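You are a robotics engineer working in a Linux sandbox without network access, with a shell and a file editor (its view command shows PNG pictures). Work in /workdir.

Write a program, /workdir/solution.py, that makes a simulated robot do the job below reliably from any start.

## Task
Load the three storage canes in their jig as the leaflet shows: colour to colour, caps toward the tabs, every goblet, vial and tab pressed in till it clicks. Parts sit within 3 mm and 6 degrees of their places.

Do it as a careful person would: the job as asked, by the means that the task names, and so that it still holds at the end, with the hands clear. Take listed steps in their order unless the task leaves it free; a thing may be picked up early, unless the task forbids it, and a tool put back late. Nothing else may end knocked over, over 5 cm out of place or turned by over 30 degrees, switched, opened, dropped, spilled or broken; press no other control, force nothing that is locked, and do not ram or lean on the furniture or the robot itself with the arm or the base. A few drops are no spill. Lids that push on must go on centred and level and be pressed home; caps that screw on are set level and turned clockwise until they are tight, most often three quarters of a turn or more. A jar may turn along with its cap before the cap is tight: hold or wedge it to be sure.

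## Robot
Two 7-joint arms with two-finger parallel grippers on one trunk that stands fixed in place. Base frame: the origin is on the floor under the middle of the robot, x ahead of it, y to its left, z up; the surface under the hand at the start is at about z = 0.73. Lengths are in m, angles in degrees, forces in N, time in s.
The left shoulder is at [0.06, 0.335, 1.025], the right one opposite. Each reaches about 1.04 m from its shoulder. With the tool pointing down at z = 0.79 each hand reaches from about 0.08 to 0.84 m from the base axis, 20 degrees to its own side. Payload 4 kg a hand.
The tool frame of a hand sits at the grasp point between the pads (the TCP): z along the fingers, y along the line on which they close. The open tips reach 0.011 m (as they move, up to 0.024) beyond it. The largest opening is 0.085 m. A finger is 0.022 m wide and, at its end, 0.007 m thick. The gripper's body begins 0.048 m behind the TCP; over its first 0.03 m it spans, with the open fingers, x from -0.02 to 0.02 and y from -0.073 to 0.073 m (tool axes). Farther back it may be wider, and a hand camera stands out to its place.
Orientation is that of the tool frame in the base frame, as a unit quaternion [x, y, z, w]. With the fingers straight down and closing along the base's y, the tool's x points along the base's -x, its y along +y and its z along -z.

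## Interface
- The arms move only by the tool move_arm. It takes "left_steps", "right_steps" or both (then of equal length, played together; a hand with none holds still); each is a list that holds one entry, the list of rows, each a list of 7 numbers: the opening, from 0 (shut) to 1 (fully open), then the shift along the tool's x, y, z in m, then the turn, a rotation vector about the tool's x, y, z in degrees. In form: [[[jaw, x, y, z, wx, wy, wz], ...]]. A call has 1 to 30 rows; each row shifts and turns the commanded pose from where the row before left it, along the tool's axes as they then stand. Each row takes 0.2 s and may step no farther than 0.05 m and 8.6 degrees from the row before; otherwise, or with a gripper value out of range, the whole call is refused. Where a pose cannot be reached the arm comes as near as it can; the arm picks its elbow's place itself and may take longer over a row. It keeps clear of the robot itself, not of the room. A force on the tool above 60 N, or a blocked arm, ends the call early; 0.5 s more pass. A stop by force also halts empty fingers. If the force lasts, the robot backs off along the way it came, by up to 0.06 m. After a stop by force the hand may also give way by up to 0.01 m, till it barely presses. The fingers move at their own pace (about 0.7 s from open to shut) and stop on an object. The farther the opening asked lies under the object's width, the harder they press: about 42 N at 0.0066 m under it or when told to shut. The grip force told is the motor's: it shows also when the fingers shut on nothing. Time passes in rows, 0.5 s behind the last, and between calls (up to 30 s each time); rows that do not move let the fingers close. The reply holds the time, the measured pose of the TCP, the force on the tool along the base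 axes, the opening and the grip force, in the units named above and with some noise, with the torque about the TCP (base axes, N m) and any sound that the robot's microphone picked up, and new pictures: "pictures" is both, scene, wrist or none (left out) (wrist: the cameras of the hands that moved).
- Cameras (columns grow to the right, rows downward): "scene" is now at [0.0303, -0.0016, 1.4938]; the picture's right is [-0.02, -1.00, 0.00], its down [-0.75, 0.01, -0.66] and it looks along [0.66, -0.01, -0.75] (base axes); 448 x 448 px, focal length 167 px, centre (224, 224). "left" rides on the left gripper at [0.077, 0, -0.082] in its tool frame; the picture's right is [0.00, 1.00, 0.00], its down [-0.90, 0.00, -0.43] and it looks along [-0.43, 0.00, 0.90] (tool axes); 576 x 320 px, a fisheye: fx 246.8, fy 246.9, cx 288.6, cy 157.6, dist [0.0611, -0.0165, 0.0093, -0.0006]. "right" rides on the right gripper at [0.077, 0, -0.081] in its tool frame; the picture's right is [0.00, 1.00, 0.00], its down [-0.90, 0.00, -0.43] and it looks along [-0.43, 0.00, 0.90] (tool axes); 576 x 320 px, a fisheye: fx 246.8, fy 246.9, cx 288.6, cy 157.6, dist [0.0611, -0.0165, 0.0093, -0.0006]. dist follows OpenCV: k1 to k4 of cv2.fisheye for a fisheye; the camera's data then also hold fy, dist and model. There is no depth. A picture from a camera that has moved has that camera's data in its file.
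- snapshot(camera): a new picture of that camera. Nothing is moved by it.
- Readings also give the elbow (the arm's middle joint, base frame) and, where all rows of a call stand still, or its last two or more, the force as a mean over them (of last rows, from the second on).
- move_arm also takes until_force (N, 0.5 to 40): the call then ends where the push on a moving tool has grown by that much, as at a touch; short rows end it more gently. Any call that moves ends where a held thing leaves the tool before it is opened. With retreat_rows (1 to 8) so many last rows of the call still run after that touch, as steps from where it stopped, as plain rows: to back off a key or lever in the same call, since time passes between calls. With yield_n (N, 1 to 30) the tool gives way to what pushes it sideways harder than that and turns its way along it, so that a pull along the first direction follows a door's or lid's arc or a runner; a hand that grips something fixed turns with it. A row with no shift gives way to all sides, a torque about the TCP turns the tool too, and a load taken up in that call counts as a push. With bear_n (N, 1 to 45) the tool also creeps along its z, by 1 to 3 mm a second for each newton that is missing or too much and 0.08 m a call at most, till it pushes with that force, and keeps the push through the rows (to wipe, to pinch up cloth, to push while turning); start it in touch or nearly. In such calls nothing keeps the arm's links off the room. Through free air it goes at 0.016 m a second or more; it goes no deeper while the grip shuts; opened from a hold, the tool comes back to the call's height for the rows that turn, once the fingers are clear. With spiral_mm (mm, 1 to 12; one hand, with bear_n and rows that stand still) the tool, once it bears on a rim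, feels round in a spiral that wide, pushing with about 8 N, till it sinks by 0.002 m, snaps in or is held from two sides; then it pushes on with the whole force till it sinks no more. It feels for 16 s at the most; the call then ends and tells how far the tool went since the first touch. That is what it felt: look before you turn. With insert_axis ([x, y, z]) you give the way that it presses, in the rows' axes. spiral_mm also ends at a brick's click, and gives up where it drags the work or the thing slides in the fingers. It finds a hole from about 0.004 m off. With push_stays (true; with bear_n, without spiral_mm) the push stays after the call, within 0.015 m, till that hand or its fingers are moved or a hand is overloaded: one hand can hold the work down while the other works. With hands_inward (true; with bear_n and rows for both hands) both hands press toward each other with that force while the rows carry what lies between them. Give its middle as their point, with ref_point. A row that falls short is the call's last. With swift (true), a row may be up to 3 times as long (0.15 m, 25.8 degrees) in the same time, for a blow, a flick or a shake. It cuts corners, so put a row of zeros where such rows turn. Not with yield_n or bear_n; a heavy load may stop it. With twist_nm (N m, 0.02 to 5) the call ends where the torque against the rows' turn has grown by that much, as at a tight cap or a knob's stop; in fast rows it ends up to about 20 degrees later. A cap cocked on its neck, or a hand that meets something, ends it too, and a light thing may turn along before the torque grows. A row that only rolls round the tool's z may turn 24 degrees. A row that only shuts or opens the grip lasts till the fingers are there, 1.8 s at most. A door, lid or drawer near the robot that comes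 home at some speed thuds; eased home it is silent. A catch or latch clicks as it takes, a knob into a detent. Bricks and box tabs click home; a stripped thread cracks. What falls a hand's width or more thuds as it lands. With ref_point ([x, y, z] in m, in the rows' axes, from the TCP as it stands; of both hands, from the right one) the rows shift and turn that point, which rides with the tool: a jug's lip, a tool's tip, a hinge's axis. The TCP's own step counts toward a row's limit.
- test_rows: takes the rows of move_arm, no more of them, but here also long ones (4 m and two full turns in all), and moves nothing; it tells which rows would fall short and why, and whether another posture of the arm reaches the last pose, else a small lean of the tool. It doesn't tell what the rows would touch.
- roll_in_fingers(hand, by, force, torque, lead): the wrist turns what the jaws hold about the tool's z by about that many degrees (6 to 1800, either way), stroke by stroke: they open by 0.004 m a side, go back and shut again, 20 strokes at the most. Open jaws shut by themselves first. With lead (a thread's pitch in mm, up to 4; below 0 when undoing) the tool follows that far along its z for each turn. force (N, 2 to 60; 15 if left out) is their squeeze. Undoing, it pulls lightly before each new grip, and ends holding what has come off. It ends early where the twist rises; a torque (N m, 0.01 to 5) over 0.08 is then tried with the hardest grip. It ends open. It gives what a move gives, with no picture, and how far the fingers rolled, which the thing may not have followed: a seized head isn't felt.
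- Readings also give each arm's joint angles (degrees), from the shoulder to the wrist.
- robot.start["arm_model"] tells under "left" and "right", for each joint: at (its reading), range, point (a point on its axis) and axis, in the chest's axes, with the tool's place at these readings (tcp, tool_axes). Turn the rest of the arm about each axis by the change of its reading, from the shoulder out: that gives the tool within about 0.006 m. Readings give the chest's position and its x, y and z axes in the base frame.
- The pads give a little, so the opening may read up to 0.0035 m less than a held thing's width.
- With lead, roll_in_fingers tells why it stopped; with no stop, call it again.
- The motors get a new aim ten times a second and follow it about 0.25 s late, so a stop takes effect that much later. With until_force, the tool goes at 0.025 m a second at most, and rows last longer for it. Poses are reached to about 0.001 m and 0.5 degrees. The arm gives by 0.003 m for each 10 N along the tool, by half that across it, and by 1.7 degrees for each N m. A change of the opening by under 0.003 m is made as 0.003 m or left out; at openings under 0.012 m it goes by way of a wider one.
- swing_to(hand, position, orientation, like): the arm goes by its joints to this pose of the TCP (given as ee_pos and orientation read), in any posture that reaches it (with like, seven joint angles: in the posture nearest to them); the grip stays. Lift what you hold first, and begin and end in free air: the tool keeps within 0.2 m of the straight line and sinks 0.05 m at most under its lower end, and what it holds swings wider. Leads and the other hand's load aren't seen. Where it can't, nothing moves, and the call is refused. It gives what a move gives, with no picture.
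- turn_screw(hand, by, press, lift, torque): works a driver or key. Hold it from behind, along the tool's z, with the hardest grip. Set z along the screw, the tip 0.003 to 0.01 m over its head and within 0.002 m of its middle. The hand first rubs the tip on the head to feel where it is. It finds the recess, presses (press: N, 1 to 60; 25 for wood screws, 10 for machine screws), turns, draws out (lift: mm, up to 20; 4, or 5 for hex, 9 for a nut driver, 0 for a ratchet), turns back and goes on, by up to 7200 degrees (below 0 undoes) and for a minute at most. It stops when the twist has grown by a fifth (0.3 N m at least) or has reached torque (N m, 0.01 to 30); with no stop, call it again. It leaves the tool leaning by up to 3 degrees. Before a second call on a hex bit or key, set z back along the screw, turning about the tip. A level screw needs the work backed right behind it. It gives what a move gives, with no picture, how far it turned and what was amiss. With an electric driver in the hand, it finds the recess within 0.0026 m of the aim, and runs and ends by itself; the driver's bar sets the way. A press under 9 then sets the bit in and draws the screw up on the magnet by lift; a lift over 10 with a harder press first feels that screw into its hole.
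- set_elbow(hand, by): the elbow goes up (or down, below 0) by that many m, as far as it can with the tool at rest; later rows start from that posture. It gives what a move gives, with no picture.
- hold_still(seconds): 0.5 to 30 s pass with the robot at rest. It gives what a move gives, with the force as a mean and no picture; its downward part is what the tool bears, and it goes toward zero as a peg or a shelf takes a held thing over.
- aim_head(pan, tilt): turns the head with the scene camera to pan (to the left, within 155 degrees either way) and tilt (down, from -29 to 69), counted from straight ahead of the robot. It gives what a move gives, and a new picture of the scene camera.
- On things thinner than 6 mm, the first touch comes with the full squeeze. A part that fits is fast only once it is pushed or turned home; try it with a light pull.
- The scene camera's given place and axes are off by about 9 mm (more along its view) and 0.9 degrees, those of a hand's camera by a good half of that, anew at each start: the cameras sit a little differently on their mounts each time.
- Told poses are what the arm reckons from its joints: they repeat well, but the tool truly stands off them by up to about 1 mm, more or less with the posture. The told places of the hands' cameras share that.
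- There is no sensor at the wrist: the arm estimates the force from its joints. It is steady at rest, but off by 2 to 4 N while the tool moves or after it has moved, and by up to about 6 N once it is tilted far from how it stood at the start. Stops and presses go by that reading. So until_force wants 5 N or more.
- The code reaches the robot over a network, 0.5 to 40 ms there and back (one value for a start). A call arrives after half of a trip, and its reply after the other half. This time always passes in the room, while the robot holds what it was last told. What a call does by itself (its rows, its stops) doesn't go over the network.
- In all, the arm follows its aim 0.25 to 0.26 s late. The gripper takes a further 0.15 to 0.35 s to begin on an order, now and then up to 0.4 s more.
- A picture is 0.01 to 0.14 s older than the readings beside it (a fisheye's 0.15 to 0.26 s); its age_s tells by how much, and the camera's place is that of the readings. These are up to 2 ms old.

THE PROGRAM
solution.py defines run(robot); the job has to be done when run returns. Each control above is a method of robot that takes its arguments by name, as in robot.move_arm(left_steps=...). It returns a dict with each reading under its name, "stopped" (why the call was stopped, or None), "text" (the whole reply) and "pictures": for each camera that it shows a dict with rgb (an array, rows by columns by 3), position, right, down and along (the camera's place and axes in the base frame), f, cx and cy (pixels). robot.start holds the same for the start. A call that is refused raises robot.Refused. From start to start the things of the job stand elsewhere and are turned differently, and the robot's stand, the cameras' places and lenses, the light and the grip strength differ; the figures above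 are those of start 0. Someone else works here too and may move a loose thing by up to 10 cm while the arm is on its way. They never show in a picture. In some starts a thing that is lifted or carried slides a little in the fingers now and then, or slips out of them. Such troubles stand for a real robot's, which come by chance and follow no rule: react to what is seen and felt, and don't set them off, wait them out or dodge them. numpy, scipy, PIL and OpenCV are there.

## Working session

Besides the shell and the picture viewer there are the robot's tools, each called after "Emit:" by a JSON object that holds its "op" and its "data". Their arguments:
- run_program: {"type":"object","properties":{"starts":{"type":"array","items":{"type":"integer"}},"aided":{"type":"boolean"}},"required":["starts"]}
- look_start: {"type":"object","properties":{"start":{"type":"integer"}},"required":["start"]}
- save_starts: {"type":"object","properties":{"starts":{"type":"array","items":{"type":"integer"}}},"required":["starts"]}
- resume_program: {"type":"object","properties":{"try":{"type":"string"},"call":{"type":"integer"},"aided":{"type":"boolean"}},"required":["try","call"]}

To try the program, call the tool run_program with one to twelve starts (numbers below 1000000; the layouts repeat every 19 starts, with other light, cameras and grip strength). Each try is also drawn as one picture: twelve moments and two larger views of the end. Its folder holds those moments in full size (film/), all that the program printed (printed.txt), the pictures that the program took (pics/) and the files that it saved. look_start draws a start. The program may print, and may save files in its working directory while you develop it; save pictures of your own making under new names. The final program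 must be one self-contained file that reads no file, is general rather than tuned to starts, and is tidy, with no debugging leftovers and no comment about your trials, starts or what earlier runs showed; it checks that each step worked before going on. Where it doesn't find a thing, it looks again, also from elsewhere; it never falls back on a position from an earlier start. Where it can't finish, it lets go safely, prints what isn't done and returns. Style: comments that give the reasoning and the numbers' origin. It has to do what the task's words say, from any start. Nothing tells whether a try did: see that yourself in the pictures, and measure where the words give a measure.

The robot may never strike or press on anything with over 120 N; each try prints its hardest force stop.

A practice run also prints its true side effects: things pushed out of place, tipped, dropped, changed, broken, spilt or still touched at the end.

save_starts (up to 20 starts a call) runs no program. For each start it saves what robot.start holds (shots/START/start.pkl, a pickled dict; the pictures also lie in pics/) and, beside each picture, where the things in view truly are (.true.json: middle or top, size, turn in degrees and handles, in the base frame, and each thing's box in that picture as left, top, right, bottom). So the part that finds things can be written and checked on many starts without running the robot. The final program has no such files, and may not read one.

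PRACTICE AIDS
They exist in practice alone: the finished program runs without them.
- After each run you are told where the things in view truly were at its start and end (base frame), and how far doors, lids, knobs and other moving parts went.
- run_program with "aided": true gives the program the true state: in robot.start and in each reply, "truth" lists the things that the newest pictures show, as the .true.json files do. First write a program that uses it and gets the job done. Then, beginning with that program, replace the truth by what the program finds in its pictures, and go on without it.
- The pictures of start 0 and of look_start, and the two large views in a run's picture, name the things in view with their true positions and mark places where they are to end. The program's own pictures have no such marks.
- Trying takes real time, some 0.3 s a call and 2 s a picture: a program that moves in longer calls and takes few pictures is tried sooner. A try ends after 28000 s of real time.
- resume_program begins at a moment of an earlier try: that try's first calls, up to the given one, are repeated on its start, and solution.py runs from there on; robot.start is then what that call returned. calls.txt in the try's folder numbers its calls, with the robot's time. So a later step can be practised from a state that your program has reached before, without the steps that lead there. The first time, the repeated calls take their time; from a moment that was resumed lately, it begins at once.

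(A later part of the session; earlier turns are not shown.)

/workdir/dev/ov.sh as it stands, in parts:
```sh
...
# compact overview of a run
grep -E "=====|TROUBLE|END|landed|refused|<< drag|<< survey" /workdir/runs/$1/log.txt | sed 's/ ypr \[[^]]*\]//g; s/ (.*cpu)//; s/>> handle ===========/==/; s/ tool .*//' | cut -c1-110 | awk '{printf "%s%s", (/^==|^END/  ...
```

```bash
cd /workdir; for r in 018_start34 018_start37; do grep -E "=====|TROUBLE|END|landed|<< drag|<< out_of|<< refit" runs/$r/log.txt | sed 's/ (.*cpu)//; s/>> handle ===========/==/; s/  */ /g; s/<< //' | cut -c1-120 | awk '{printf "%s%s", (/^==|^END/ ? "\n" : " | "), $0}' | sed 's/== \([a-z]* [a-z]*\) \[[^]]*\] ypr \[[^]]*\]/== \1/; s/refit True 3 views//g' | cut -c1-300 | head -34; echo; done
```

```text
== blue goblet seat None call 71 |  q0.87 [ 540.3 -264.1 740.5] ypr [-5. -5.3 0.6]
== blue vial seat None call 97 |  q0.83 [680. 15.3 745.3] ypr [-119.1 1.2 0. ] | drag None | out_of_groove 8.0 left [682.5 30. 776.1] ypr [-179.9 0. -180. ] -> [676.5 30. 776.1] ypr [-179.9 0. -180. ]
== green vial seat None call 122 |  q0.85 [733.1 4.8 745.2] ypr [-32. 0.5 -0. ]
== red cane seat 0 call 148 |  q0.79 [634.5 -91.2 738. ] ypr [-88.6 -0.5 -2.8] | landed 0.5 [0. 0. 0.] yaw -180
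== blue cane seat 0 call 190 |  q0.75 [ 779.7 -100. 741.7] ypr [-89.8 -0.5 -3. ] | landed -0.2 [0. 0. 0.] yaw -180
== green cane seat 0 call 232 |  q0.71 [ 819.9 -100. 743.2] ypr [-89.8 -0.3 -0.8] | landed -0.3 [0. 0. 0.] yaw -180
== green goblet seat -87.8 call 274 |  q0.83 [ 493.6 -139.2 736.4] ypr [131.3 -0.6 -0. ] | X TROUBLE dropped in groove
== green goblet seat -87.8 call 300 |  q0.85 [683.5 -12.3 744.8] ypr [-89.3 -0.1 7. ] | drag None | out_of_groove 8.0 left [679.5 28.2 775.1] ypr [-179.9 0. -180. ] -> [679.4 77.6 775.1] ypr [-179.9 0. -180. ] | >> drag TROUBLE
== green goblet seat -87.8 call 317 |  q0.86 [684.7 39.5 744.3] ypr [-87.9 -0.8 7. ]
== blue goblet seat -87.8 call 342 |  q0.90 [436.1 -1.4 736.5] ypr [-89.9 -0.4 -0. ] | landed 1.2 [0. 0. 0.] yaw 91
== green goblet seat -87.8 call 383 |  q0.88 [ 456.1 -161.5 736.5] ypr [-89.9 -0.5 -0. ] | landed 1.2 [0. 0. 0.] yaw 90
== red goblet seat -87.8 call 427 |  q0.81 [ 780.2 -373.3 736.5] ypr [151.8 0.5 -0. ] | X TROUBLE dropped in groove
== red goblet seat -87.8 call 454 |  q0.84 [681. -29.9 745.2] ypr [-87.5 -0.2 0. ] | drag None | out_of_groove 8.0 left [679.5 10.9 775.3] ypr [-179.9 0. -180. ] -> [679.4 77.7 775.3] ypr [-179.9 0. -180. ] | >> drag TROUBLE
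== red goblet seat -87.8 call 472 |  q0.84 [681.4 -23.9 744.8] ypr [-86.7 -0.4 -0. ] |  q0.88 [681.5 -23.8 744.7] ypr [-86.8 -0.2 -0. ] | drag None | out_of_groove 8.0 left [679.5 17. 774.8] ypr [-179.9 0. -180. ] -> [679.4 77.6 774.8] ypr [-179.9 0. -180. ] | >> drag TROUBLE
== red goblet seat -87.8 call 498 |  q0.82 [678.1 -17.7 744.9] ypr [-90.8 0.2 -0. ] |  q0.87 [678.3 -17.6 744.6] ypr [-90.8 -0.3 -0. ] | drag None | out_of_groove 8.0 left [679.5 23. 774.7] ypr [-179.9 0. -180. ] -> [679.4 77.5 774.7] ypr [-179.9 0. -180. ] | >> drag TROUBLE
== red goblet seat -87.8 call 523 |  q0.88 [675.9 -11.6 744.7] ypr [-93.8 -0.4 -0. ] |  q0.79 [675.7 -11.6 744.8] ypr [-94. -0.8 -0. ] | drag None | out_of_groove 8.0 left [679.5 29.2 774.6] ypr [-179.9 0. -180. ] -> [679.4 77.6 774.6] ypr [-179.9 0. -180. ] | >> drag TROUBLE
== red goblet seat -87.8 call 548 |  q0.87 [676.4 -7.1 744.9] ypr [-93.5 -0.3 0. ] |  q0.83 [676.4 -7.2 744.6] ypr [-93.7 -0.6 0. ] | drag 9.3 left [676.4 -7.2 775. ] ypr [176.3 0. 180. ] -> [678.3 22.7 775. ] ypr [176.3 0. 180. ] | >> drag TROUBLE
== red goblet seat -87.8 call 573 |  q0.87 [676.6 -7.1 744.7] ypr [-93.5 -0.1 0. ] | drag 9.9 left [676.6 -7.1 775. ] ypr [176.5 0. 180. ] -> [678.5 22.9 775. ] ypr [176.5 0. 180. ] | >> drag TROUBLE
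== red goblet seat -87.8 call 589 |  q0.84 [676.5 -7.3 745. ] ypr [-93.5 -0.4 0. ] |  q0.83 [676.5 -7. 744.8] ypr [-93.7 -0.4 0. ] | drag 9.2 left [676.5 -7. 775.1] ypr [176.3 0. 180. ] -> [678.4 23. 775.1] ypr [176.3 0. 180. ] | >> drag TROUBLE
== red goblet seat -87.8 call 614 |  q0.84 [676.5 -7. 744.7] ypr [-93.6 -0.3 0. ] |  q0.83 [676.6 -7.2 744.5] ypr [-93.7 -0.6 0. ] | drag 9.2 left [676.6 -7.2 774.9] ypr [176.3 0. 180. ] -> [678.6 22.8 774.9] ypr [176.3 0. 180. ] | >> drag TROUBLE
== red goblet seat -87.8 call 639 |  q0.88 [676.6 -7.1 745. ] ypr [-93.6 -0.2 0. ] | drag 9.6 left [676.6 -7.1 775.3] ypr [176.4 0. 180. ] -> [678.5 22.8 775.3] ypr [176.4 0. 180. ] | >> drag TROUBLE
== red goblet seat -87.8 call 655 |  q0.88 [676.6 -7. 744.2] ypr [-93.5 -0.2 0. ] | drag 9.3 left [676.6 -7. 774.5] ypr [176.5 0. 180. ] -> [678.4 23. 774.5] ypr [176.5 0. 180. ] | >> drag TROUBLE
== red goblet seat -87.8 call 671 |  q0.86 [676.5 -6.9 744.9] ypr [-93.6 -0.2 0. ] | drag 9.4 left [676.5 -6.9 775.2] ypr [ 176.4 0. -180. ] -> [678.3 23. 775.2] ypr [ 176.4 0. -180. ] | >> drag TROUBLE
== red goblet seat -87.8 call 687 |  q0.87 [676.5 -6.9 744.5] ypr [-93.6 -0.4 0. ] | drag 9.4 left [676.5 -6.9 774.8] ypr [176.4 0. 180. ] -> [678.4 23. 774.8] ypr [176.4 0. 180. ] | >> drag TROUBLE
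== red goblet seat None call 703 |  q0.87 [676.5 -7.2 744.8] ypr [-93.6 -0.3 0. ] |  q0.85 [676.5 -7.1 744.7] ypr [-93.8 -0.4 0. ] | drag 9.1 left [676.5 -7.1 775.1] ypr [176.2 0. 180. ] -> [678.4 22.8 775.1] ypr [176.2 0. 180. ] | >> drag TROUBLE
== red goblet seat None call 728 |  q0.89 [676.5 -6.9 744.3] ypr [-93.6 -0.2 0. ] | drag 9.4 left [676.5 -6.9 774.5] ypr [ 176.4 0. -180. ] -> [678.4 23.1 774.5] ypr [ 176.4 0. -180. ] | >> drag TROUBLE
== red goblet seat None call 744 |  q0.85 [676.5 -7.2 744.9] ypr [-93.4 -0.1 0. ] |  q0.85 [676.5 -6.9 744.7] ypr [-93.7 -0.3 0. ] | drag 9.0 left [676.5 -6.9 775. ] ypr [176.3 0. 180. ] -> [678.4 23.1 775. ] ypr [176.3 0. 180. ] | >> drag TROUBLE
== red goblet seat None call 769 |  q0.86 [676.6 -6.8 744.6] ypr [-93.6 -0. 0. ] | drag 8.7 left [676.6 -6.8 774.8] ypr [176.4 0. 180. ] -> [678.5 23.2 774.8] ypr [176.4 0. 180. ] | >> drag TROUBLE
== red goblet seat None call 785 |  q0.86 [676.6 -7. 745. ] ypr [-93.5 -0.1 0. ] |  q0.85 [676.5 -6.9 744.4] ypr [-93.7 -0.7 0. ] | drag 9.1 left [676.5 -6.9 774.8] ypr [176.3 0. 180. ] -> [678.4 23. 774.8] ypr [176.3 0. 180. ] | >> drag TROUBLE
== red goblet seat None call 810 |  q0.90 [676.5 -6.8 744.2] ypr [-93.7 -0.3 -0. ] | drag 9.1 left [676.5 -6.8 774.5] ypr [176.3 0. 180. ] -> [678.4 23.1 774.5] ypr [176.3 0. 180. ] | >> drag TROUBLE
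== red goblet seat None call 826 |  q0.88 [676.5 -6.7 744.5] ypr [-93.5 -0.2 0. ] | drag 8.7 left [676.5 -6.7 774.7] ypr [176.5 0. 180. ] -> [678.4 23.3 774.7] ypr [176.5 0. 180. ] | >> drag TROUBLE
== red goblet seat None call 842 |  q0.87 [676.5 -6.7 744.7] ypr [-93.5 -0.1 0. ] |  q0.83 [676.6 -6.9 744.8] ypr [-93.7 -0.3 0. ] | drag 8.5 left [676.6 -6.9 775.1] ypr [ 176.3 0. -180. ] -> [678.5 23. 775.1] ypr [ 176.3 0. -180. ] | >> drag TROUBLE
== red goblet seat None call 867 |  q0.88 [676.5 -6.7 744.6] ypr [-93.6 -0.3 -0. ] | drag 8.5 left [676.5 -6.7 774.9] ypr [176.4 0. 180. ] -> [678.4 23.3 774.9] ypr [176.4 0. 180. ] | >> drag TROUBLE


== green vial seat None call 71 |  q0.90 [632.9 1.5 744.4] ypr [68.7 0.2 0.1]
== red cane seat 0 call 96 |  q0.72 [810.9 -49.6 742.4] ypr [-89.8 -0. -0.3] | landed -0.1 [0. 0. 0.] yaw 180
== green cane seat 0 call 138 |  q0.75 [770.9 -49.3 742.4] ypr [-89.7 -0.1 -2. ] | landed 0.0 [0. 0. 0.] yaw 180
== blue cane seat 0 call 180 |  q0.71 [706.5 -89.7 738.2] ypr [ 92.3 -0.2 -90.5]
== blue cane seat 0 call 209 |  q0.73 [416.9 152. 739. ] ypr [-90.6 -0.1 90.4] | pick TROUBLE
== blue cane seat 0 call 230 |  q0.89 [425.2 151.8 729. ] ypr [-90.5 0.2 2.5] | landed 1.8 [0. 0. 0.] yaw -0
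== green goblet seat -87.8 call 271 |  q0.91 [ 665.4 -389.1 740.1] ypr [-110.2 0.3 -0. ] | X TROUBLE dropped in groove
== green goblet seat -87.8 call 297 |  q0.93 [631.5 39.9 744.4] ypr [-88.4 0.6 -0. ] | drag None | out_of_groove None | out_of_groove None | out_of_groove None | out_of_groove None | out_of_groove None | out_of_groove None | out_of_groove 8.0 left [630.6 80.6 775.2] ypr [-179.8 0. -180. ] -> [630.5 
== blue vial seat None call 306 |  q0.89 [628.7 137.2 737.1] ypr [-155.1 0.1 0. ]
== green goblet seat -87.8 call 331 |  q0.87 [631.2 40.4 745.3] ypr [-88.6 0.9 -0. ] | drag 11.2 right [631.2 40.4 775.8] ypr [-178.6 0. -180. ] -> [632. 10.4 775.8] ypr [-178.6 0. -180. ] | >> drag TROUBLE
== green goblet seat -87.8 call 347 |  q0.91 [631.5 40.6 744.8] ypr [-88.5 0.3 -0. ] |  q0.89 [631.4 39.9 745.1] ypr [-88.5 0.2 -0. ] | drag None | out_of_groove 8.0 left [630.6 80.6 775.5] ypr [-179.8 0. -180. ] -> [630.5 129. 775.5] ypr [-179.8 0. -180. ] | >> drag TROUBLE
== green goblet seat -87.8 call 373 |  q0.89 [631.6 44.5 744.9] ypr [-87.5 -0.5 -0. ] |  q0.89 [631.5 44.6 744.9] ypr [-87.7 -0. -0. ] | drag 7.4 left [631.5 44.6 775.1] ypr [-177.7 0. -180. ] -> [630.3 74.6 775.1] ypr [-177.7 0. -180. ] | >> drag TROUBLE
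== red goblet seat -87.8 call 398 |  q0.89 [ 417.5 -118.2 736.2] ypr [-15.9 0.3 0.2] | landed 1.3 [0. 0. 0.] yaw 90
== blue goblet seat -87.8 call 438 |  q0.92 [ 450.5 -284.3 736.2] ypr [-62. 0.1 0. ] | landed 0.7 [0. 0. 0.] yaw 90
== green goblet seat -87.8 call 477 |  q0.87 [631.6 44.6 744.6] ypr [-87.7 -0.7 -0. ] |  q0.91 [631.6 44.7 744.2] ypr [-87.7 -0.2 -0. ] | drag 7.4 right [631.6 44.7 774.4] ypr [-177.7 0. -180. ] -> [630.4 74.6 774.4] ypr [-177.7 0. -180. ] | >> drag TROUBLE
== green goblet seat -87.8 call 502 |  q0.91 [631.6 44.7 744.4] ypr [-87.8 -0.2 -0. ] | drag 7.7 left [631.6 44.7 774.6] ypr [-177.8 0. -180. ] -> [630.5 74.7 774.6] ypr [-177.8 0. -180. ] | >> drag TROUBLE
== green goblet seat -87.8 call 519 |  q0.90 [631.7 44.8 744.3] ypr [-87.6 -0.3 -0. ] | drag 7.5 left [631.7 44.8 774.6] ypr [-177.6 0. -180. ] -> [630.5 74.8 774.6] ypr [-177.6 0. -180. ] | >> drag TROUBLE
== green goblet seat -87.8 call 535 |  q0.60 [630.5 72.9 744.2] ypr [-87.8 -0. -0. ] | drag 3.6 left [630.5 72.9 774.4] ypr [-177.8 0. -180. ] -> [629.9 87.9 774.4] ypr [-177.8 0. -180. ] | >> drag TROUBLE
== green goblet seat -87.8 call 551 |  q0.90 [631.6 46.4 744.8] ypr [-87.5 -0.4 -0. ] |  q0.90 [631.5 46.3 744.7] ypr [-87.7 -0.1 -0. ] | drag 6.6 left [631.5 46.3 775. ] ypr [-177.7 0. -180. ] -> [630.3 76.3 775. ] ypr [-177.7 0. -180. ] | >> drag TROUBLE
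== green goblet seat -87.8 call 576 |  q0.92 [631.5 46.6 744.4] ypr [-87.8 -0.2 -0. ] | drag 6.6 left [631.5 46.6 774.6] ypr [-177.8 0. 180. ] -> [630.3 76.6 774.6] ypr [-177.8 0. 180. ] | >> drag TROUBLE
== green goblet seat -87.8 call 592 |  q0.91 [631.7 46.6 744.7] ypr [-87.7 -0.1 -0. ] |  q0.92 [631.6 46.6 744.4] ypr [-87.8 0.1 -0. ] | drag 6.6 left [631.6 46.6 774.6] ypr [-177.8 0. -180. ] -> [630.4 76.5 774.6] ypr [-177.8 0. -180. ] | >> drag TROUBLE
== green goblet seat -87.8 call 617 |  q0.89 [631.6 45.7 744.1] ypr [-87.6 0.1 -0. ] |  q0.92 [631.5 46.4 744.3] ypr [-87.8 -0.1 -0. ] | drag 6.6 left [631.5 46.4 774.5] ypr [-177.8 0. -180. ] -> [630.3 76.4 774.5] ypr [-177.8 0. -180. ] | >> drag TROUBLE
== green goblet seat -87.8 call 642 |  q0.91 [631.6 46.7 744.6] ypr [-87.6 -0.1 -0. ] | drag 6.6 left [631.6 46.7 774.9] ypr [-177.6 0. 180. ] -> [630.3 76.7 774.9] ypr [-177.6 0. 180. ] | >> drag TROUBLE
== green goblet seat -87.8 call 658 |  q0.92 [631.6 46.7 744.8] ypr [-87.8 0. -0. ] |  q0.90 [631.5 46.6 744.7] ypr [-87.7 0.2 -0. ] | drag 6.6 left [631.5 46.6 775. ] ypr [-177.7 0. -180. ] -> [630.4 76.6 775. ] ypr [-177.7 0. -180. ] | >> drag TROUBLE
== green goblet seat -87.8 call 683 |  q0.92 [631.5 46.6 744.8] ypr [-87.7 -0.1 -0. ] |  q0.91 [631.6 46.5 744.8] ypr [-87.7 -0.1 -0. ] | drag 6.6 left [631.6 46.5 775.1] ypr [-177.7 0. -180. ] -> [630.4 76.5 775.1] ypr [-177.7 0. -180. ] | >> drag TROUBLE
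== green goblet seat -87.8 call 708 |  q0.90 [631.6 46.8 744.3] ypr [-87.7 -0.3 -0. ] | drag 6.6 left [631.6 46.8 774.6] ypr [-177.7 0. -180. ] -> [630.4 76.8 774.6] ypr [-177.7 0. -180. ] | >> drag TROUBLE
== green goblet seat None call 724 |  q0.91 [631.6 46.9 744.5] ypr [-87.7 -0.1 -0. ] | drag 6.6 left [631.6 46.9 774.8] ypr [-177.7 0. -180. ] -> [630.4 76.8 774.8] ypr [-177.7 0. -180. ] | >> drag TROUBLE
== green goblet seat None call 740 |  q0.93 [631.5 46.6 744.5] ypr [-87.7 -0.1 -0. ] |  q0.91 [631.5 46.7 744. ] ypr [-87.7 -0.1 -0. ] | drag 6.6 left [631.5 46.7 774.3] ypr [-177.7 0. -180. ] -> [630.3 76.7 774.3] ypr [-177.7 0. -180. ] | >> drag TROUBLE
== green goblet seat None call 765 |  q0.92 [631.5 46.6 744.6] ypr [-87.7 -0.1 -0. ] |  q0.90 [631.7 46.7 744.6] ypr [-87.7 0. -0. ] | drag 6.6 left [631.7 46.7 774.9] ypr [-177.7 0. -180. ] -> [630.5 76.7 774.9] ypr [-177.7 0. -180. ] | >> drag TROUBLE
== green goblet seat None call 790 |  q0.92 [631.7 46.5 744.8] ypr [-87.7 -0.1 -0. ] |  q0.89 [631.6 46.8 744.8] ypr [-87.8 0.1 -0. ] | drag 6.6 left [631.6 46.8 775. ] ypr [-177.8 0. -180. ] -> [630.5 76.8 775. ] ypr [-177.8 0. -180. ] | >> drag TROUBLE
== green goblet seat None call 815 |  q0.88 [631.6 46.8 744.8] ypr [-87.6 -0.1 -0. ] |  q0.90 [631.5 46.7 744.3] ypr [-87.8 0. -0. ] | drag 6.6 left [631.5 46.7 774.5] ypr [-177.8 0. -180. ] -> [630.3 76.7 774.5] ypr [-177.8 0. -180. ] | >> drag TROUBLE
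== green goblet seat None call 840 |  q0.86 [631.5 46.9 744.6] ypr [-87.7 -0.1 -0. ] | drag 6.6 left [631.5 46.9 774.8] ypr [-177.7 0. 180. ] -> [630.3 76.9 774.8] ypr [-177.7 0. 180. ] | >> drag TROUBLE
== green goblet seat None call 856 |  q0.90 [631.5 46.8 744.9] ypr [-87.7 -0.2 -0. ] |  q0.92 [631.6 46.7 744.8] ypr [-87.8 0. -0. ] | drag 6.6 left [631.6 46.7 775. ] ypr [-177.8 0. 180. ] -> [630.4 76.7 775. ] ypr [-177.8 0. 180. ] | >> drag TROUBLE
```

```bash
cd /workdir && ls && wc -l dev/src/*.py && cat dev/mk.sh && cat dev/x_groove.py
```

```text
dev
pics
runs
shots
solution.py
start0
tmp
    82 dev/src/a_basics.py
    89 dev/src/b_shapes.py
   145 dev/src/c_models.py
   267 dev/src/d_vision.py
   238 dev/src/e_arm.py
   346 dev/src/f_finding.py
   398 dev/src/g_grasps.py
   250 dev/src/h_bench.py
   375 dev/src/i_job.py
  2190 total
#!/bin/bash
# usage: mk.sh 'python statements' [extra files]  -> solution.py with development hooks
cd /workdir; st="$1"; shift; cat dev/src/*.py dev/hooks.py dev/trace.py "$@" > solution.py; echo "$st" >> solution.py; python3 -m pyflakes solution.py 2>/dev/null | grep -v "imported but\|redefinition\|never used" ; python3 -c "compile(open('/workdir/solution.py').read(),'s','exec')"

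_load0 = Loader.load
def _load(self):
    b = self.bench
    def until(done):
        while not done():
            part, seat = self.next_handling()
            if not part: raise StopIteration
            self.handle(part, seat)
    def drop(colour, x, y):
        part = next(p for p in b.loose if (p.kind, p.colour) == ('goblet', colour))
        seat = next(s for s in SEATS if s[:2] == ('goblet', colour))
        def ins(self, arm, part, grasp, planned, seat):
            end = b.jig @ pose(np.array([x, y, 14.2 + 17]) * MM) @ inverse(b.seat_pose(seat)) @ planned
            arm.move(shifted(end @ grasp.grip, 0.02 * Z)); self.lower(arm, end @ grasp.grip)
            log('X TROUBLE dropped in groove'); part.frame = shifted(end, -0.017 * Z); self.let_go(arm, grasp.width + 6 * MM); ins.done = True
        ins.done = False; keep = Loader.insert; Loader.insert = ins
        for _ in range(4):
            if not ins.done: self.handle(part, seat)
        Loader.insert = keep
    until(lambda: len(b.seated) == 3)
    drop(GREEN, -88, 27)
    until(lambda: len(b.seated) == 5)
    last = next(s for s in STEPS[1] if s not in b.seated)
    drop(last.colour, -70, 19 if last.colour == RED else -19)
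    until(lambda: len(b.seated) == 6)
Loader.load = _load
```

```bash
cd /workdir && cat dev/src/a_basics.py dev/src/b_shapes.py dev/src/c_models.py
```

```text
import collections
import functools
import itertools
import math

import cv2
import numpy as np
from scipy.spatial import ConvexHull, cKDTree
from scipy.spatial.transform import Rotation

MM = 0.001
BENCH_Z = 0.730                     # height of the bench top, from the task
X, Y, Z = np.eye(3)
RED, BLUE, GREEN, PINK, DARK, PALE, OTHER, PRINTED, NOTHING = range(9)
COLOURS = (RED, BLUE, GREEN)        # the leaflet's order
COLOUR_NAME = {RED: "red", BLUE: "blue", GREEN: "green"}


# ---------------------------------------------------------------- rigid poses

def pose(position=(0, 0, 0), axes=np.eye(3)):
    """A 4 x 4 pose from its position and its axes (as columns)."""
    result = np.eye(4)
    result[:3, :3], result[:3, 3] = axes, position
    return result


def turn(axis, degrees):
    """The pose that turns about an axis through the origin."""
    return pose(axes=Rotation.from_rotvec(np.asarray(axis) * degrees, degrees=True).as_matrix())


def shifted(frame, offset):
    """A pose moved by an offset in the base's axes."""
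    return pose(offset) @ frame


def inverse(frame):
    return pose(-frame[:3, :3].T @ frame[:3, 3], frame[:3, :3].T)


def apply(frame, points):
    return points @ frame[:3, :3].T + frame[:3, 3]


def unit(vectors):
    return vectors / (np.linalg.norm(vectors, axis=-1, keepdims=True) + 1e-12)


def angle_between(a, b):
    return math.degrees(math.acos(np.clip(unit(a) @ unit(b), -1, 1)))


def distance_between(a, b):
    return np.linalg.norm(a[:3, 3] - b[:3, 3])


def turn_between(a, b):
    """Degrees by which two poses differ in orientation."""
    return math.degrees(Rotation.from_matrix(a[:3, :3].T @ b[:3, :3]).magnitude())


def heading(vector):
    return math.degrees(math.atan2(vector[1], vector[0]))


def laid(position, yaw):
    """A level pose at a position, its x axis at a heading."""
    return pose(position) @ turn(Z, yaw)


def along(position, axis):
    """The pose whose x lies along an axis and whose y is level."""
    axis = unit(axis)
    side = unit(np.cross(Z, axis)) if abs(axis[2]) < 0.999 else Y
    return pose(position, np.column_stack([axis, side, np.cross(axis, side)]))


def ramp(value, low, high):
    """0 at low, 1 at high, straight between them."""
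    return np.clip((value - low) / (high - low), 0, 1)


# ---------------------------------------------------------------- shapes

class Solid:
    """A convex piece of one colour, given by its corners in mm."""

    def __init__(self, corners, colour, rims=False):
        self.corners = np.asarray(corners, float) * MM
        self.colour = colour
        planes = ConvexHull(self.corners).equations
        self.planes = planes[np.unique(planes.round(6) + 0.0, axis=0, return_index=True)[1]]
        self.centre = self.corners.mean(0)
        self.radius = np.linalg.norm(self.corners - self.centre, axis=1).max()
        self.rims = rims            # its square edges border another colour, outline or not

    def edges(self):
        """Each edge as its two ends and the normals of its two faces."""
        on_face = np.abs(self.corners @ self.planes[:, :3].T + self.planes[:, 3]) < 1e-7
        for i, j in itertools.combinations(range(len(self.planes)), 2):
            shared = self.corners[on_face[:, i] & on_face[:, j]]
            if len(shared) == 2:
                yield shared[0], shared[1], self.planes[i, :3], self.planes[j, :3]

    def depth(self, points):
        """About the distance of points from the solid; below zero inside it."""
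        return (points @ self.planes[:, :3].T + self.planes[:, 3]).max(-1)


def box(x, y, z, colour, rims=False):
    return Solid(list(itertools.product(x, y, z)), colour, rims)


class Shape:
    """A rigid thing made of solids: what a camera sees of it and what a finger may hit."""

    def __init__(self, solids, spacing=1.5 * MM):
        self.solids, self.spacing = solids, spacing
        self.corners = np.vstack([solid.corners for solid in solids])

    def edge_samples(self):
        """Points on the edges, with each edge's direction, its faces' normals and rim flag."""
        rows = []
        for solid in self.solids:
            for a, b, first, second in solid.edges():
                count = max(1, round(np.linalg.norm(b - a) / self.spacing))
                rim = solid.rims and abs(first @ second) < 0.5
                rows += [(a + (b - a) * (k + 0.5) / count, unit(b - a), first, second, rim)
                         for k in range(count)]
        return tuple(np.array(column) for column in zip(*rows))

    def skin(self):
        """Points all over the surface, close enough that no finger fits between them."""
        points = [self.corners, self.edge_samples[0]]
        for solid in self.solids:
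            low, high = solid.corners.min(0), solid.corners.max(0)
            axes = [np.linspace(a, b, int((b - a) / (2 * self.spacing)) + 2)
                    for a, b in zip(low, high)]
            grid = np.stack(np.meshgrid(*axes), -1).reshape(-1, 3)
            points.append(grid[np.abs(solid.depth(grid)) < 0.3 * MM])
        points = np.vstack(points)
        return points[np.unique(np.round(points / MM), axis=0, return_index=True)[1]]

    def depth(self, points):
        return np.min([solid.depth(points) for solid in self.solids], axis=0)


def cast(scene, origin, rays):
    """Colour of what each ray meets first in a scene of (shape, pose), and that item's index."""
    nearest = np.full(len(rays), np.inf)
    colour, owner = np.full(len(rays), NOTHING), np.full(len(rays), -1)
    for index, (shape, frame) in enumerate(scene):
        start, local = apply(inverse(frame), origin), rays @ frame[:3, :3]
        for solid in shape.solids:
            to_centre = solid.centre - start
            near = np.flatnonzero(to_centre @ to_centre - (local @ to_centre) ** 2
                                  < solid.radius ** 2)
            if not len(near):
                continue
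            slope = local[near] @ solid.planes[:, :3].T
            slope[np.abs(slope) < 1e-9] = 1e-9
            reach = -(solid.planes[:, :3] @ start + solid.planes[:, 3]) / slope
            enter = np.where(slope < 0, reach, -np.inf).max(1)
            leave = np.where(slope > 0, reach, np.inf).min(1)
            hit = (enter < leave) & (enter > 0) & (enter < nearest[near])
            nearest[near[hit]], colour[near[hit]], owner[near[hit]] = enter[hit], solid.colour, index
    return colour, owner


# All sizes below are in mm and were measured in close pictures of the hand cameras.
# The jig's frame: origin on the bench under its middle, x along the rails toward
# "TABS THIS END", y away from the robot.
RAIL_Y = {RED: -46, BLUE: 0, GREEN: 46}
RAIL_TOP, PLATE_TOP = 18, 8
CLIPS = (-120, -56, -23, 29, 81)    # along a cane, from its middle
STRIP = 2                           # thickness of a cane's strip
RADIUS = 6.2                        # of goblets and vials
TAB_SIZE = np.array([12, 16, 17])


def tube(x, colour):
    """A length of goblet or vial, along x."""
    angles = np.linspace(0, 2 * np.pi, 20, endpoint=False)
    return Solid([(end, RADIUS * math.cos(a), RADIUS * math.sin(a)) for end in x for a in angles],
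                 colour, rims=True)


def pocket(end, y, colour):
    """One of a rail's two end blocks: a back wall and two cheeks, all with lead-in slopes."""
    back = [(145.6, PLATE_TOP), (145.6, 21.8), (148.7, 25.3), (157.6, 25.3), (157.6, PLATE_TOP)]
    solids = [Solid([(end * x, y + side, z) for x, z in back for side in (-10.3, 10.3)], colour)]
    cheek = [(6.4, PLATE_TOP), (6.4, 21.8), (9, 25.3), (10.3, 25.3), (10.3, PLATE_TOP)]
    for side in (-1, 1):
        solids.append(Solid([(end * x, y + side * w, z) for w, z in cheek for x in (139.5, 147)],
                            colour))
    return solids


def jig_shape():
    solids = [box((-172, 172), (-75, 75), (-30, PLATE_TOP), OTHER)]     # down into the bench
    for colour, y in RAIL_Y.items():
        solids.append(box((-145.6, 145.6), (y - 6.3, y + 6.3), (PLATE_TOP, RAIL_TOP), DARK))
        solids += pocket(-1, y, colour) + pocket(1, y, colour)
    return Shape(solids, 2 * MM)


def cane_shape(colour):
    """Origin under the strip's middle, x toward the blade, z up between the clips."""
    solids = [box((-145, 145), (-6, 6), (0, STRIP), colour),
              box((-138.3, -137), (-6, 6), (STRIP, 12), colour),      # the goblet's foot rest
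              box((130, 132.4), (-3.7, 3.7), (STRIP, 11), colour)]    # the blade for the tab
    for x, side in itertools.product(CLIPS, (-1, 1)):
        solids.append(box((x - 5, x + 5), (side * 6.7, side * 8.2), (0, 12.8), colour))
    return Shape(solids, 2 * MM)


def goblet_shape(colour):
    """Origin in the middle, x toward the white cap."""
    return Shape([tube((-47.5, 35), colour), tube((35, 47.5), OTHER)])


def vial_shape(colour):
    """Origin in the middle, x toward the coloured cap; a pink band lies near the foot."""
    return Shape([tube((10.5, 23), colour), tube((-13.6, 10.5), OTHER),
                  tube((-19.6, -13.6), PINK), tube((-23, -19.6), OTHER)])


def tab_shape(colour):
    """Origin in the middle, x along the cane, z from the slot to the white label."""
    return Shape([box((-6, 6), (-8, 8), (-8.5, 8.5), colour),
                  box((-5, 5), (-6.5, 6.5), (8.5, 8.7), OTHER, rims=True)], 1 * MM)


def pale_topped(x, y, z):
    """A block of a tray: its top is pale and its sides lie in shade."""
    return [box(x, y, (z[0], z[1] - 0.1), OTHER), box(x, y, (z[1] - 0.1, z[1]), PALE, rims=True)]


def tray_shape(half_x, half_y, cradles, half_length, posts):
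    """A plate with cradles: each a ridge along y with two posts at its left end."""
    solids = pale_topped((-half_x, half_x), (-half_y, half_y), (0, 4))
    for x, y in cradles:
        solids += pale_topped((x - 4, x + 4), (y - half_length, y + half_length), (4, 12))
        solids += [box((x + side * 6.7, x + side * 10), (y + posts - 3, y + posts + 3), (4, 20.5), OTHER)
                   for side in (-1, 1)]
    return Shape(solids, 2 * MM)


JIG = jig_shape()
# The vials' tray, the goblets' tray and the canes' rack stand loose and are only in the way.
TRAYS = (tray_shape(108, 70, [(x, 36) for x in range(-88, 89, 44)]
                    + [(x, -36) for x in range(-88, 45, 44)], 16, 12.5),
         tray_shape(64, 62, [(-44, 0), (0, 0), (44, 0)], 36, 32),
         Shape(pale_topped((-50, 50), (-75, 75), (0, 4)) + pale_topped((-56.5, 56.5), (75, 87), (0, 12))
               + pale_topped((-56.5, 56.5), (-87, -75), (0, 12)), 2 * MM))
SHAPES = {(kind, colour): build(colour) for colour in COLOURS
          for kind, build in (("cane", cane_shape), ("goblet", goblet_shape),
                              ("vial", vial_shape), ("tab", tab_shape))}


def fingertip(opening):
    """How far the tips reach past the TCP: 57 mm links swing them back as they open."""
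    return 0.0242 - 0.0525 * (1 - math.sqrt(1 - ((opening / 2 - 0.0047) / 0.057) ** 2))


@functools.lru_cache(maxsize=None)
def gripper_shape(opening_mm):
    """Fingers and palm in the tool's frame: what the hand's own camera sees of it."""
    half, tip = opening_mm / 2, fingertip(opening_mm * MM) / MM
    solids = [box((-20, 20), (-40, 40), (-100, -48), OTHER)]
    for side in (-1, 1):
        links = [(half + 1, tip - 37), (half + 14, tip - 37), (half + 33, tip - 44),
                 (65 + half / 4, -64 - half / 3), (62 + half / 4, -75 - half / 3), (5, -92)]
        solids += [box((-11, 11), (side * half, side * (half + 7.2)), (tip - 38, tip), OTHER),
                   box((-11, 11), (side * half, side * (half + 13.5)), (tip - 40, tip - 6.3), OTHER),
                   Solid([(x, side * y, z) for y, z in links for x in (-19, 19)], OTHER)]
    return Shape(solids, 6 * MM)


# Behind the gripper: its coupling, the hand camera with its bracket, and the wrist.
WRIST = Shape([box((-58, 42), (-42, 42), (-135, -80), OTHER),
               box((40, 102), (-28, 28), (-125, -72), OTHER),
               box((-48, 88), (-48, 48), (-190, -125), OTHER),
               box((-50, 50), (-50, 50), (-300, -190), OTHER)], 12 * MM)


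def leaflet(foot, y):
    """A leaflet on its stand, 310 mm long and leaning back by 29 degrees, with the room under it."""
    outline = [(foot, 0), (foot + 150, 275), (450, 275), (450, 0)]
    return Solid([(x, side, z) for x, z in outline for side in y], PRINTED)


# The fixed surroundings, from the jig's middle along the base's axes: two walls, this job's
# leaflet, and beyond the yellow line the neighbour's leaflet and rig.
FURNITURE = Shape([box((-1500, 1500), (-900, -457), (-700, 1500), OTHER),
                   box((450, 900), (-900, 1500), (-700, 1500), OTHER),
                   leaflet(230, (-212, 212)), leaflet(165, (525, 1100)),
                   box((-125, 130), (580, 1100), (0, 190), OTHER)])
BENCH = Shape([box((-360, 450), (-430, 1100), (-30, 0), OTHER)])
# The bench's blue name plate, and the neighbour's small things just beyond the yellow line.
ODDMENTS = Shape([box((-348, -313), (-102, 102), (0, 0.3), BLUE),
                  box((-114, -60), (378, 414), (0, 22), OTHER),
                  box((-114, -40), (440, 467), (0, 20), OTHER),
                  box((-114, -38), (493, 547), (0, 24), RED),
                  box((-13, 17), (392, 422), (0, 22), OTHER),
                  box((55, 91), (392, 428), (0, 20), OTHER),
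                  box((64, 92), (460, 488), (0, 17), BLUE),
                  box((-1, 25), (455, 481), (0, 58), RED),
                  box((-14, 115), (517, 575), (0, 15), PINK)], 3 * MM)
# Loose things stand no taller than this; a travelling hand keeps above it.
CLUTTER = Shape([box((-400, 450), (-460, 1100), (-50, 42), OTHER),
                 box((-130, 130), (375, 600), (0, 60), OTHER)])
BENCH_LOW, BENCH_HIGH = np.array([-0.37, -0.46]), np.array([0.42, 0.56])    # where parts can lie
```

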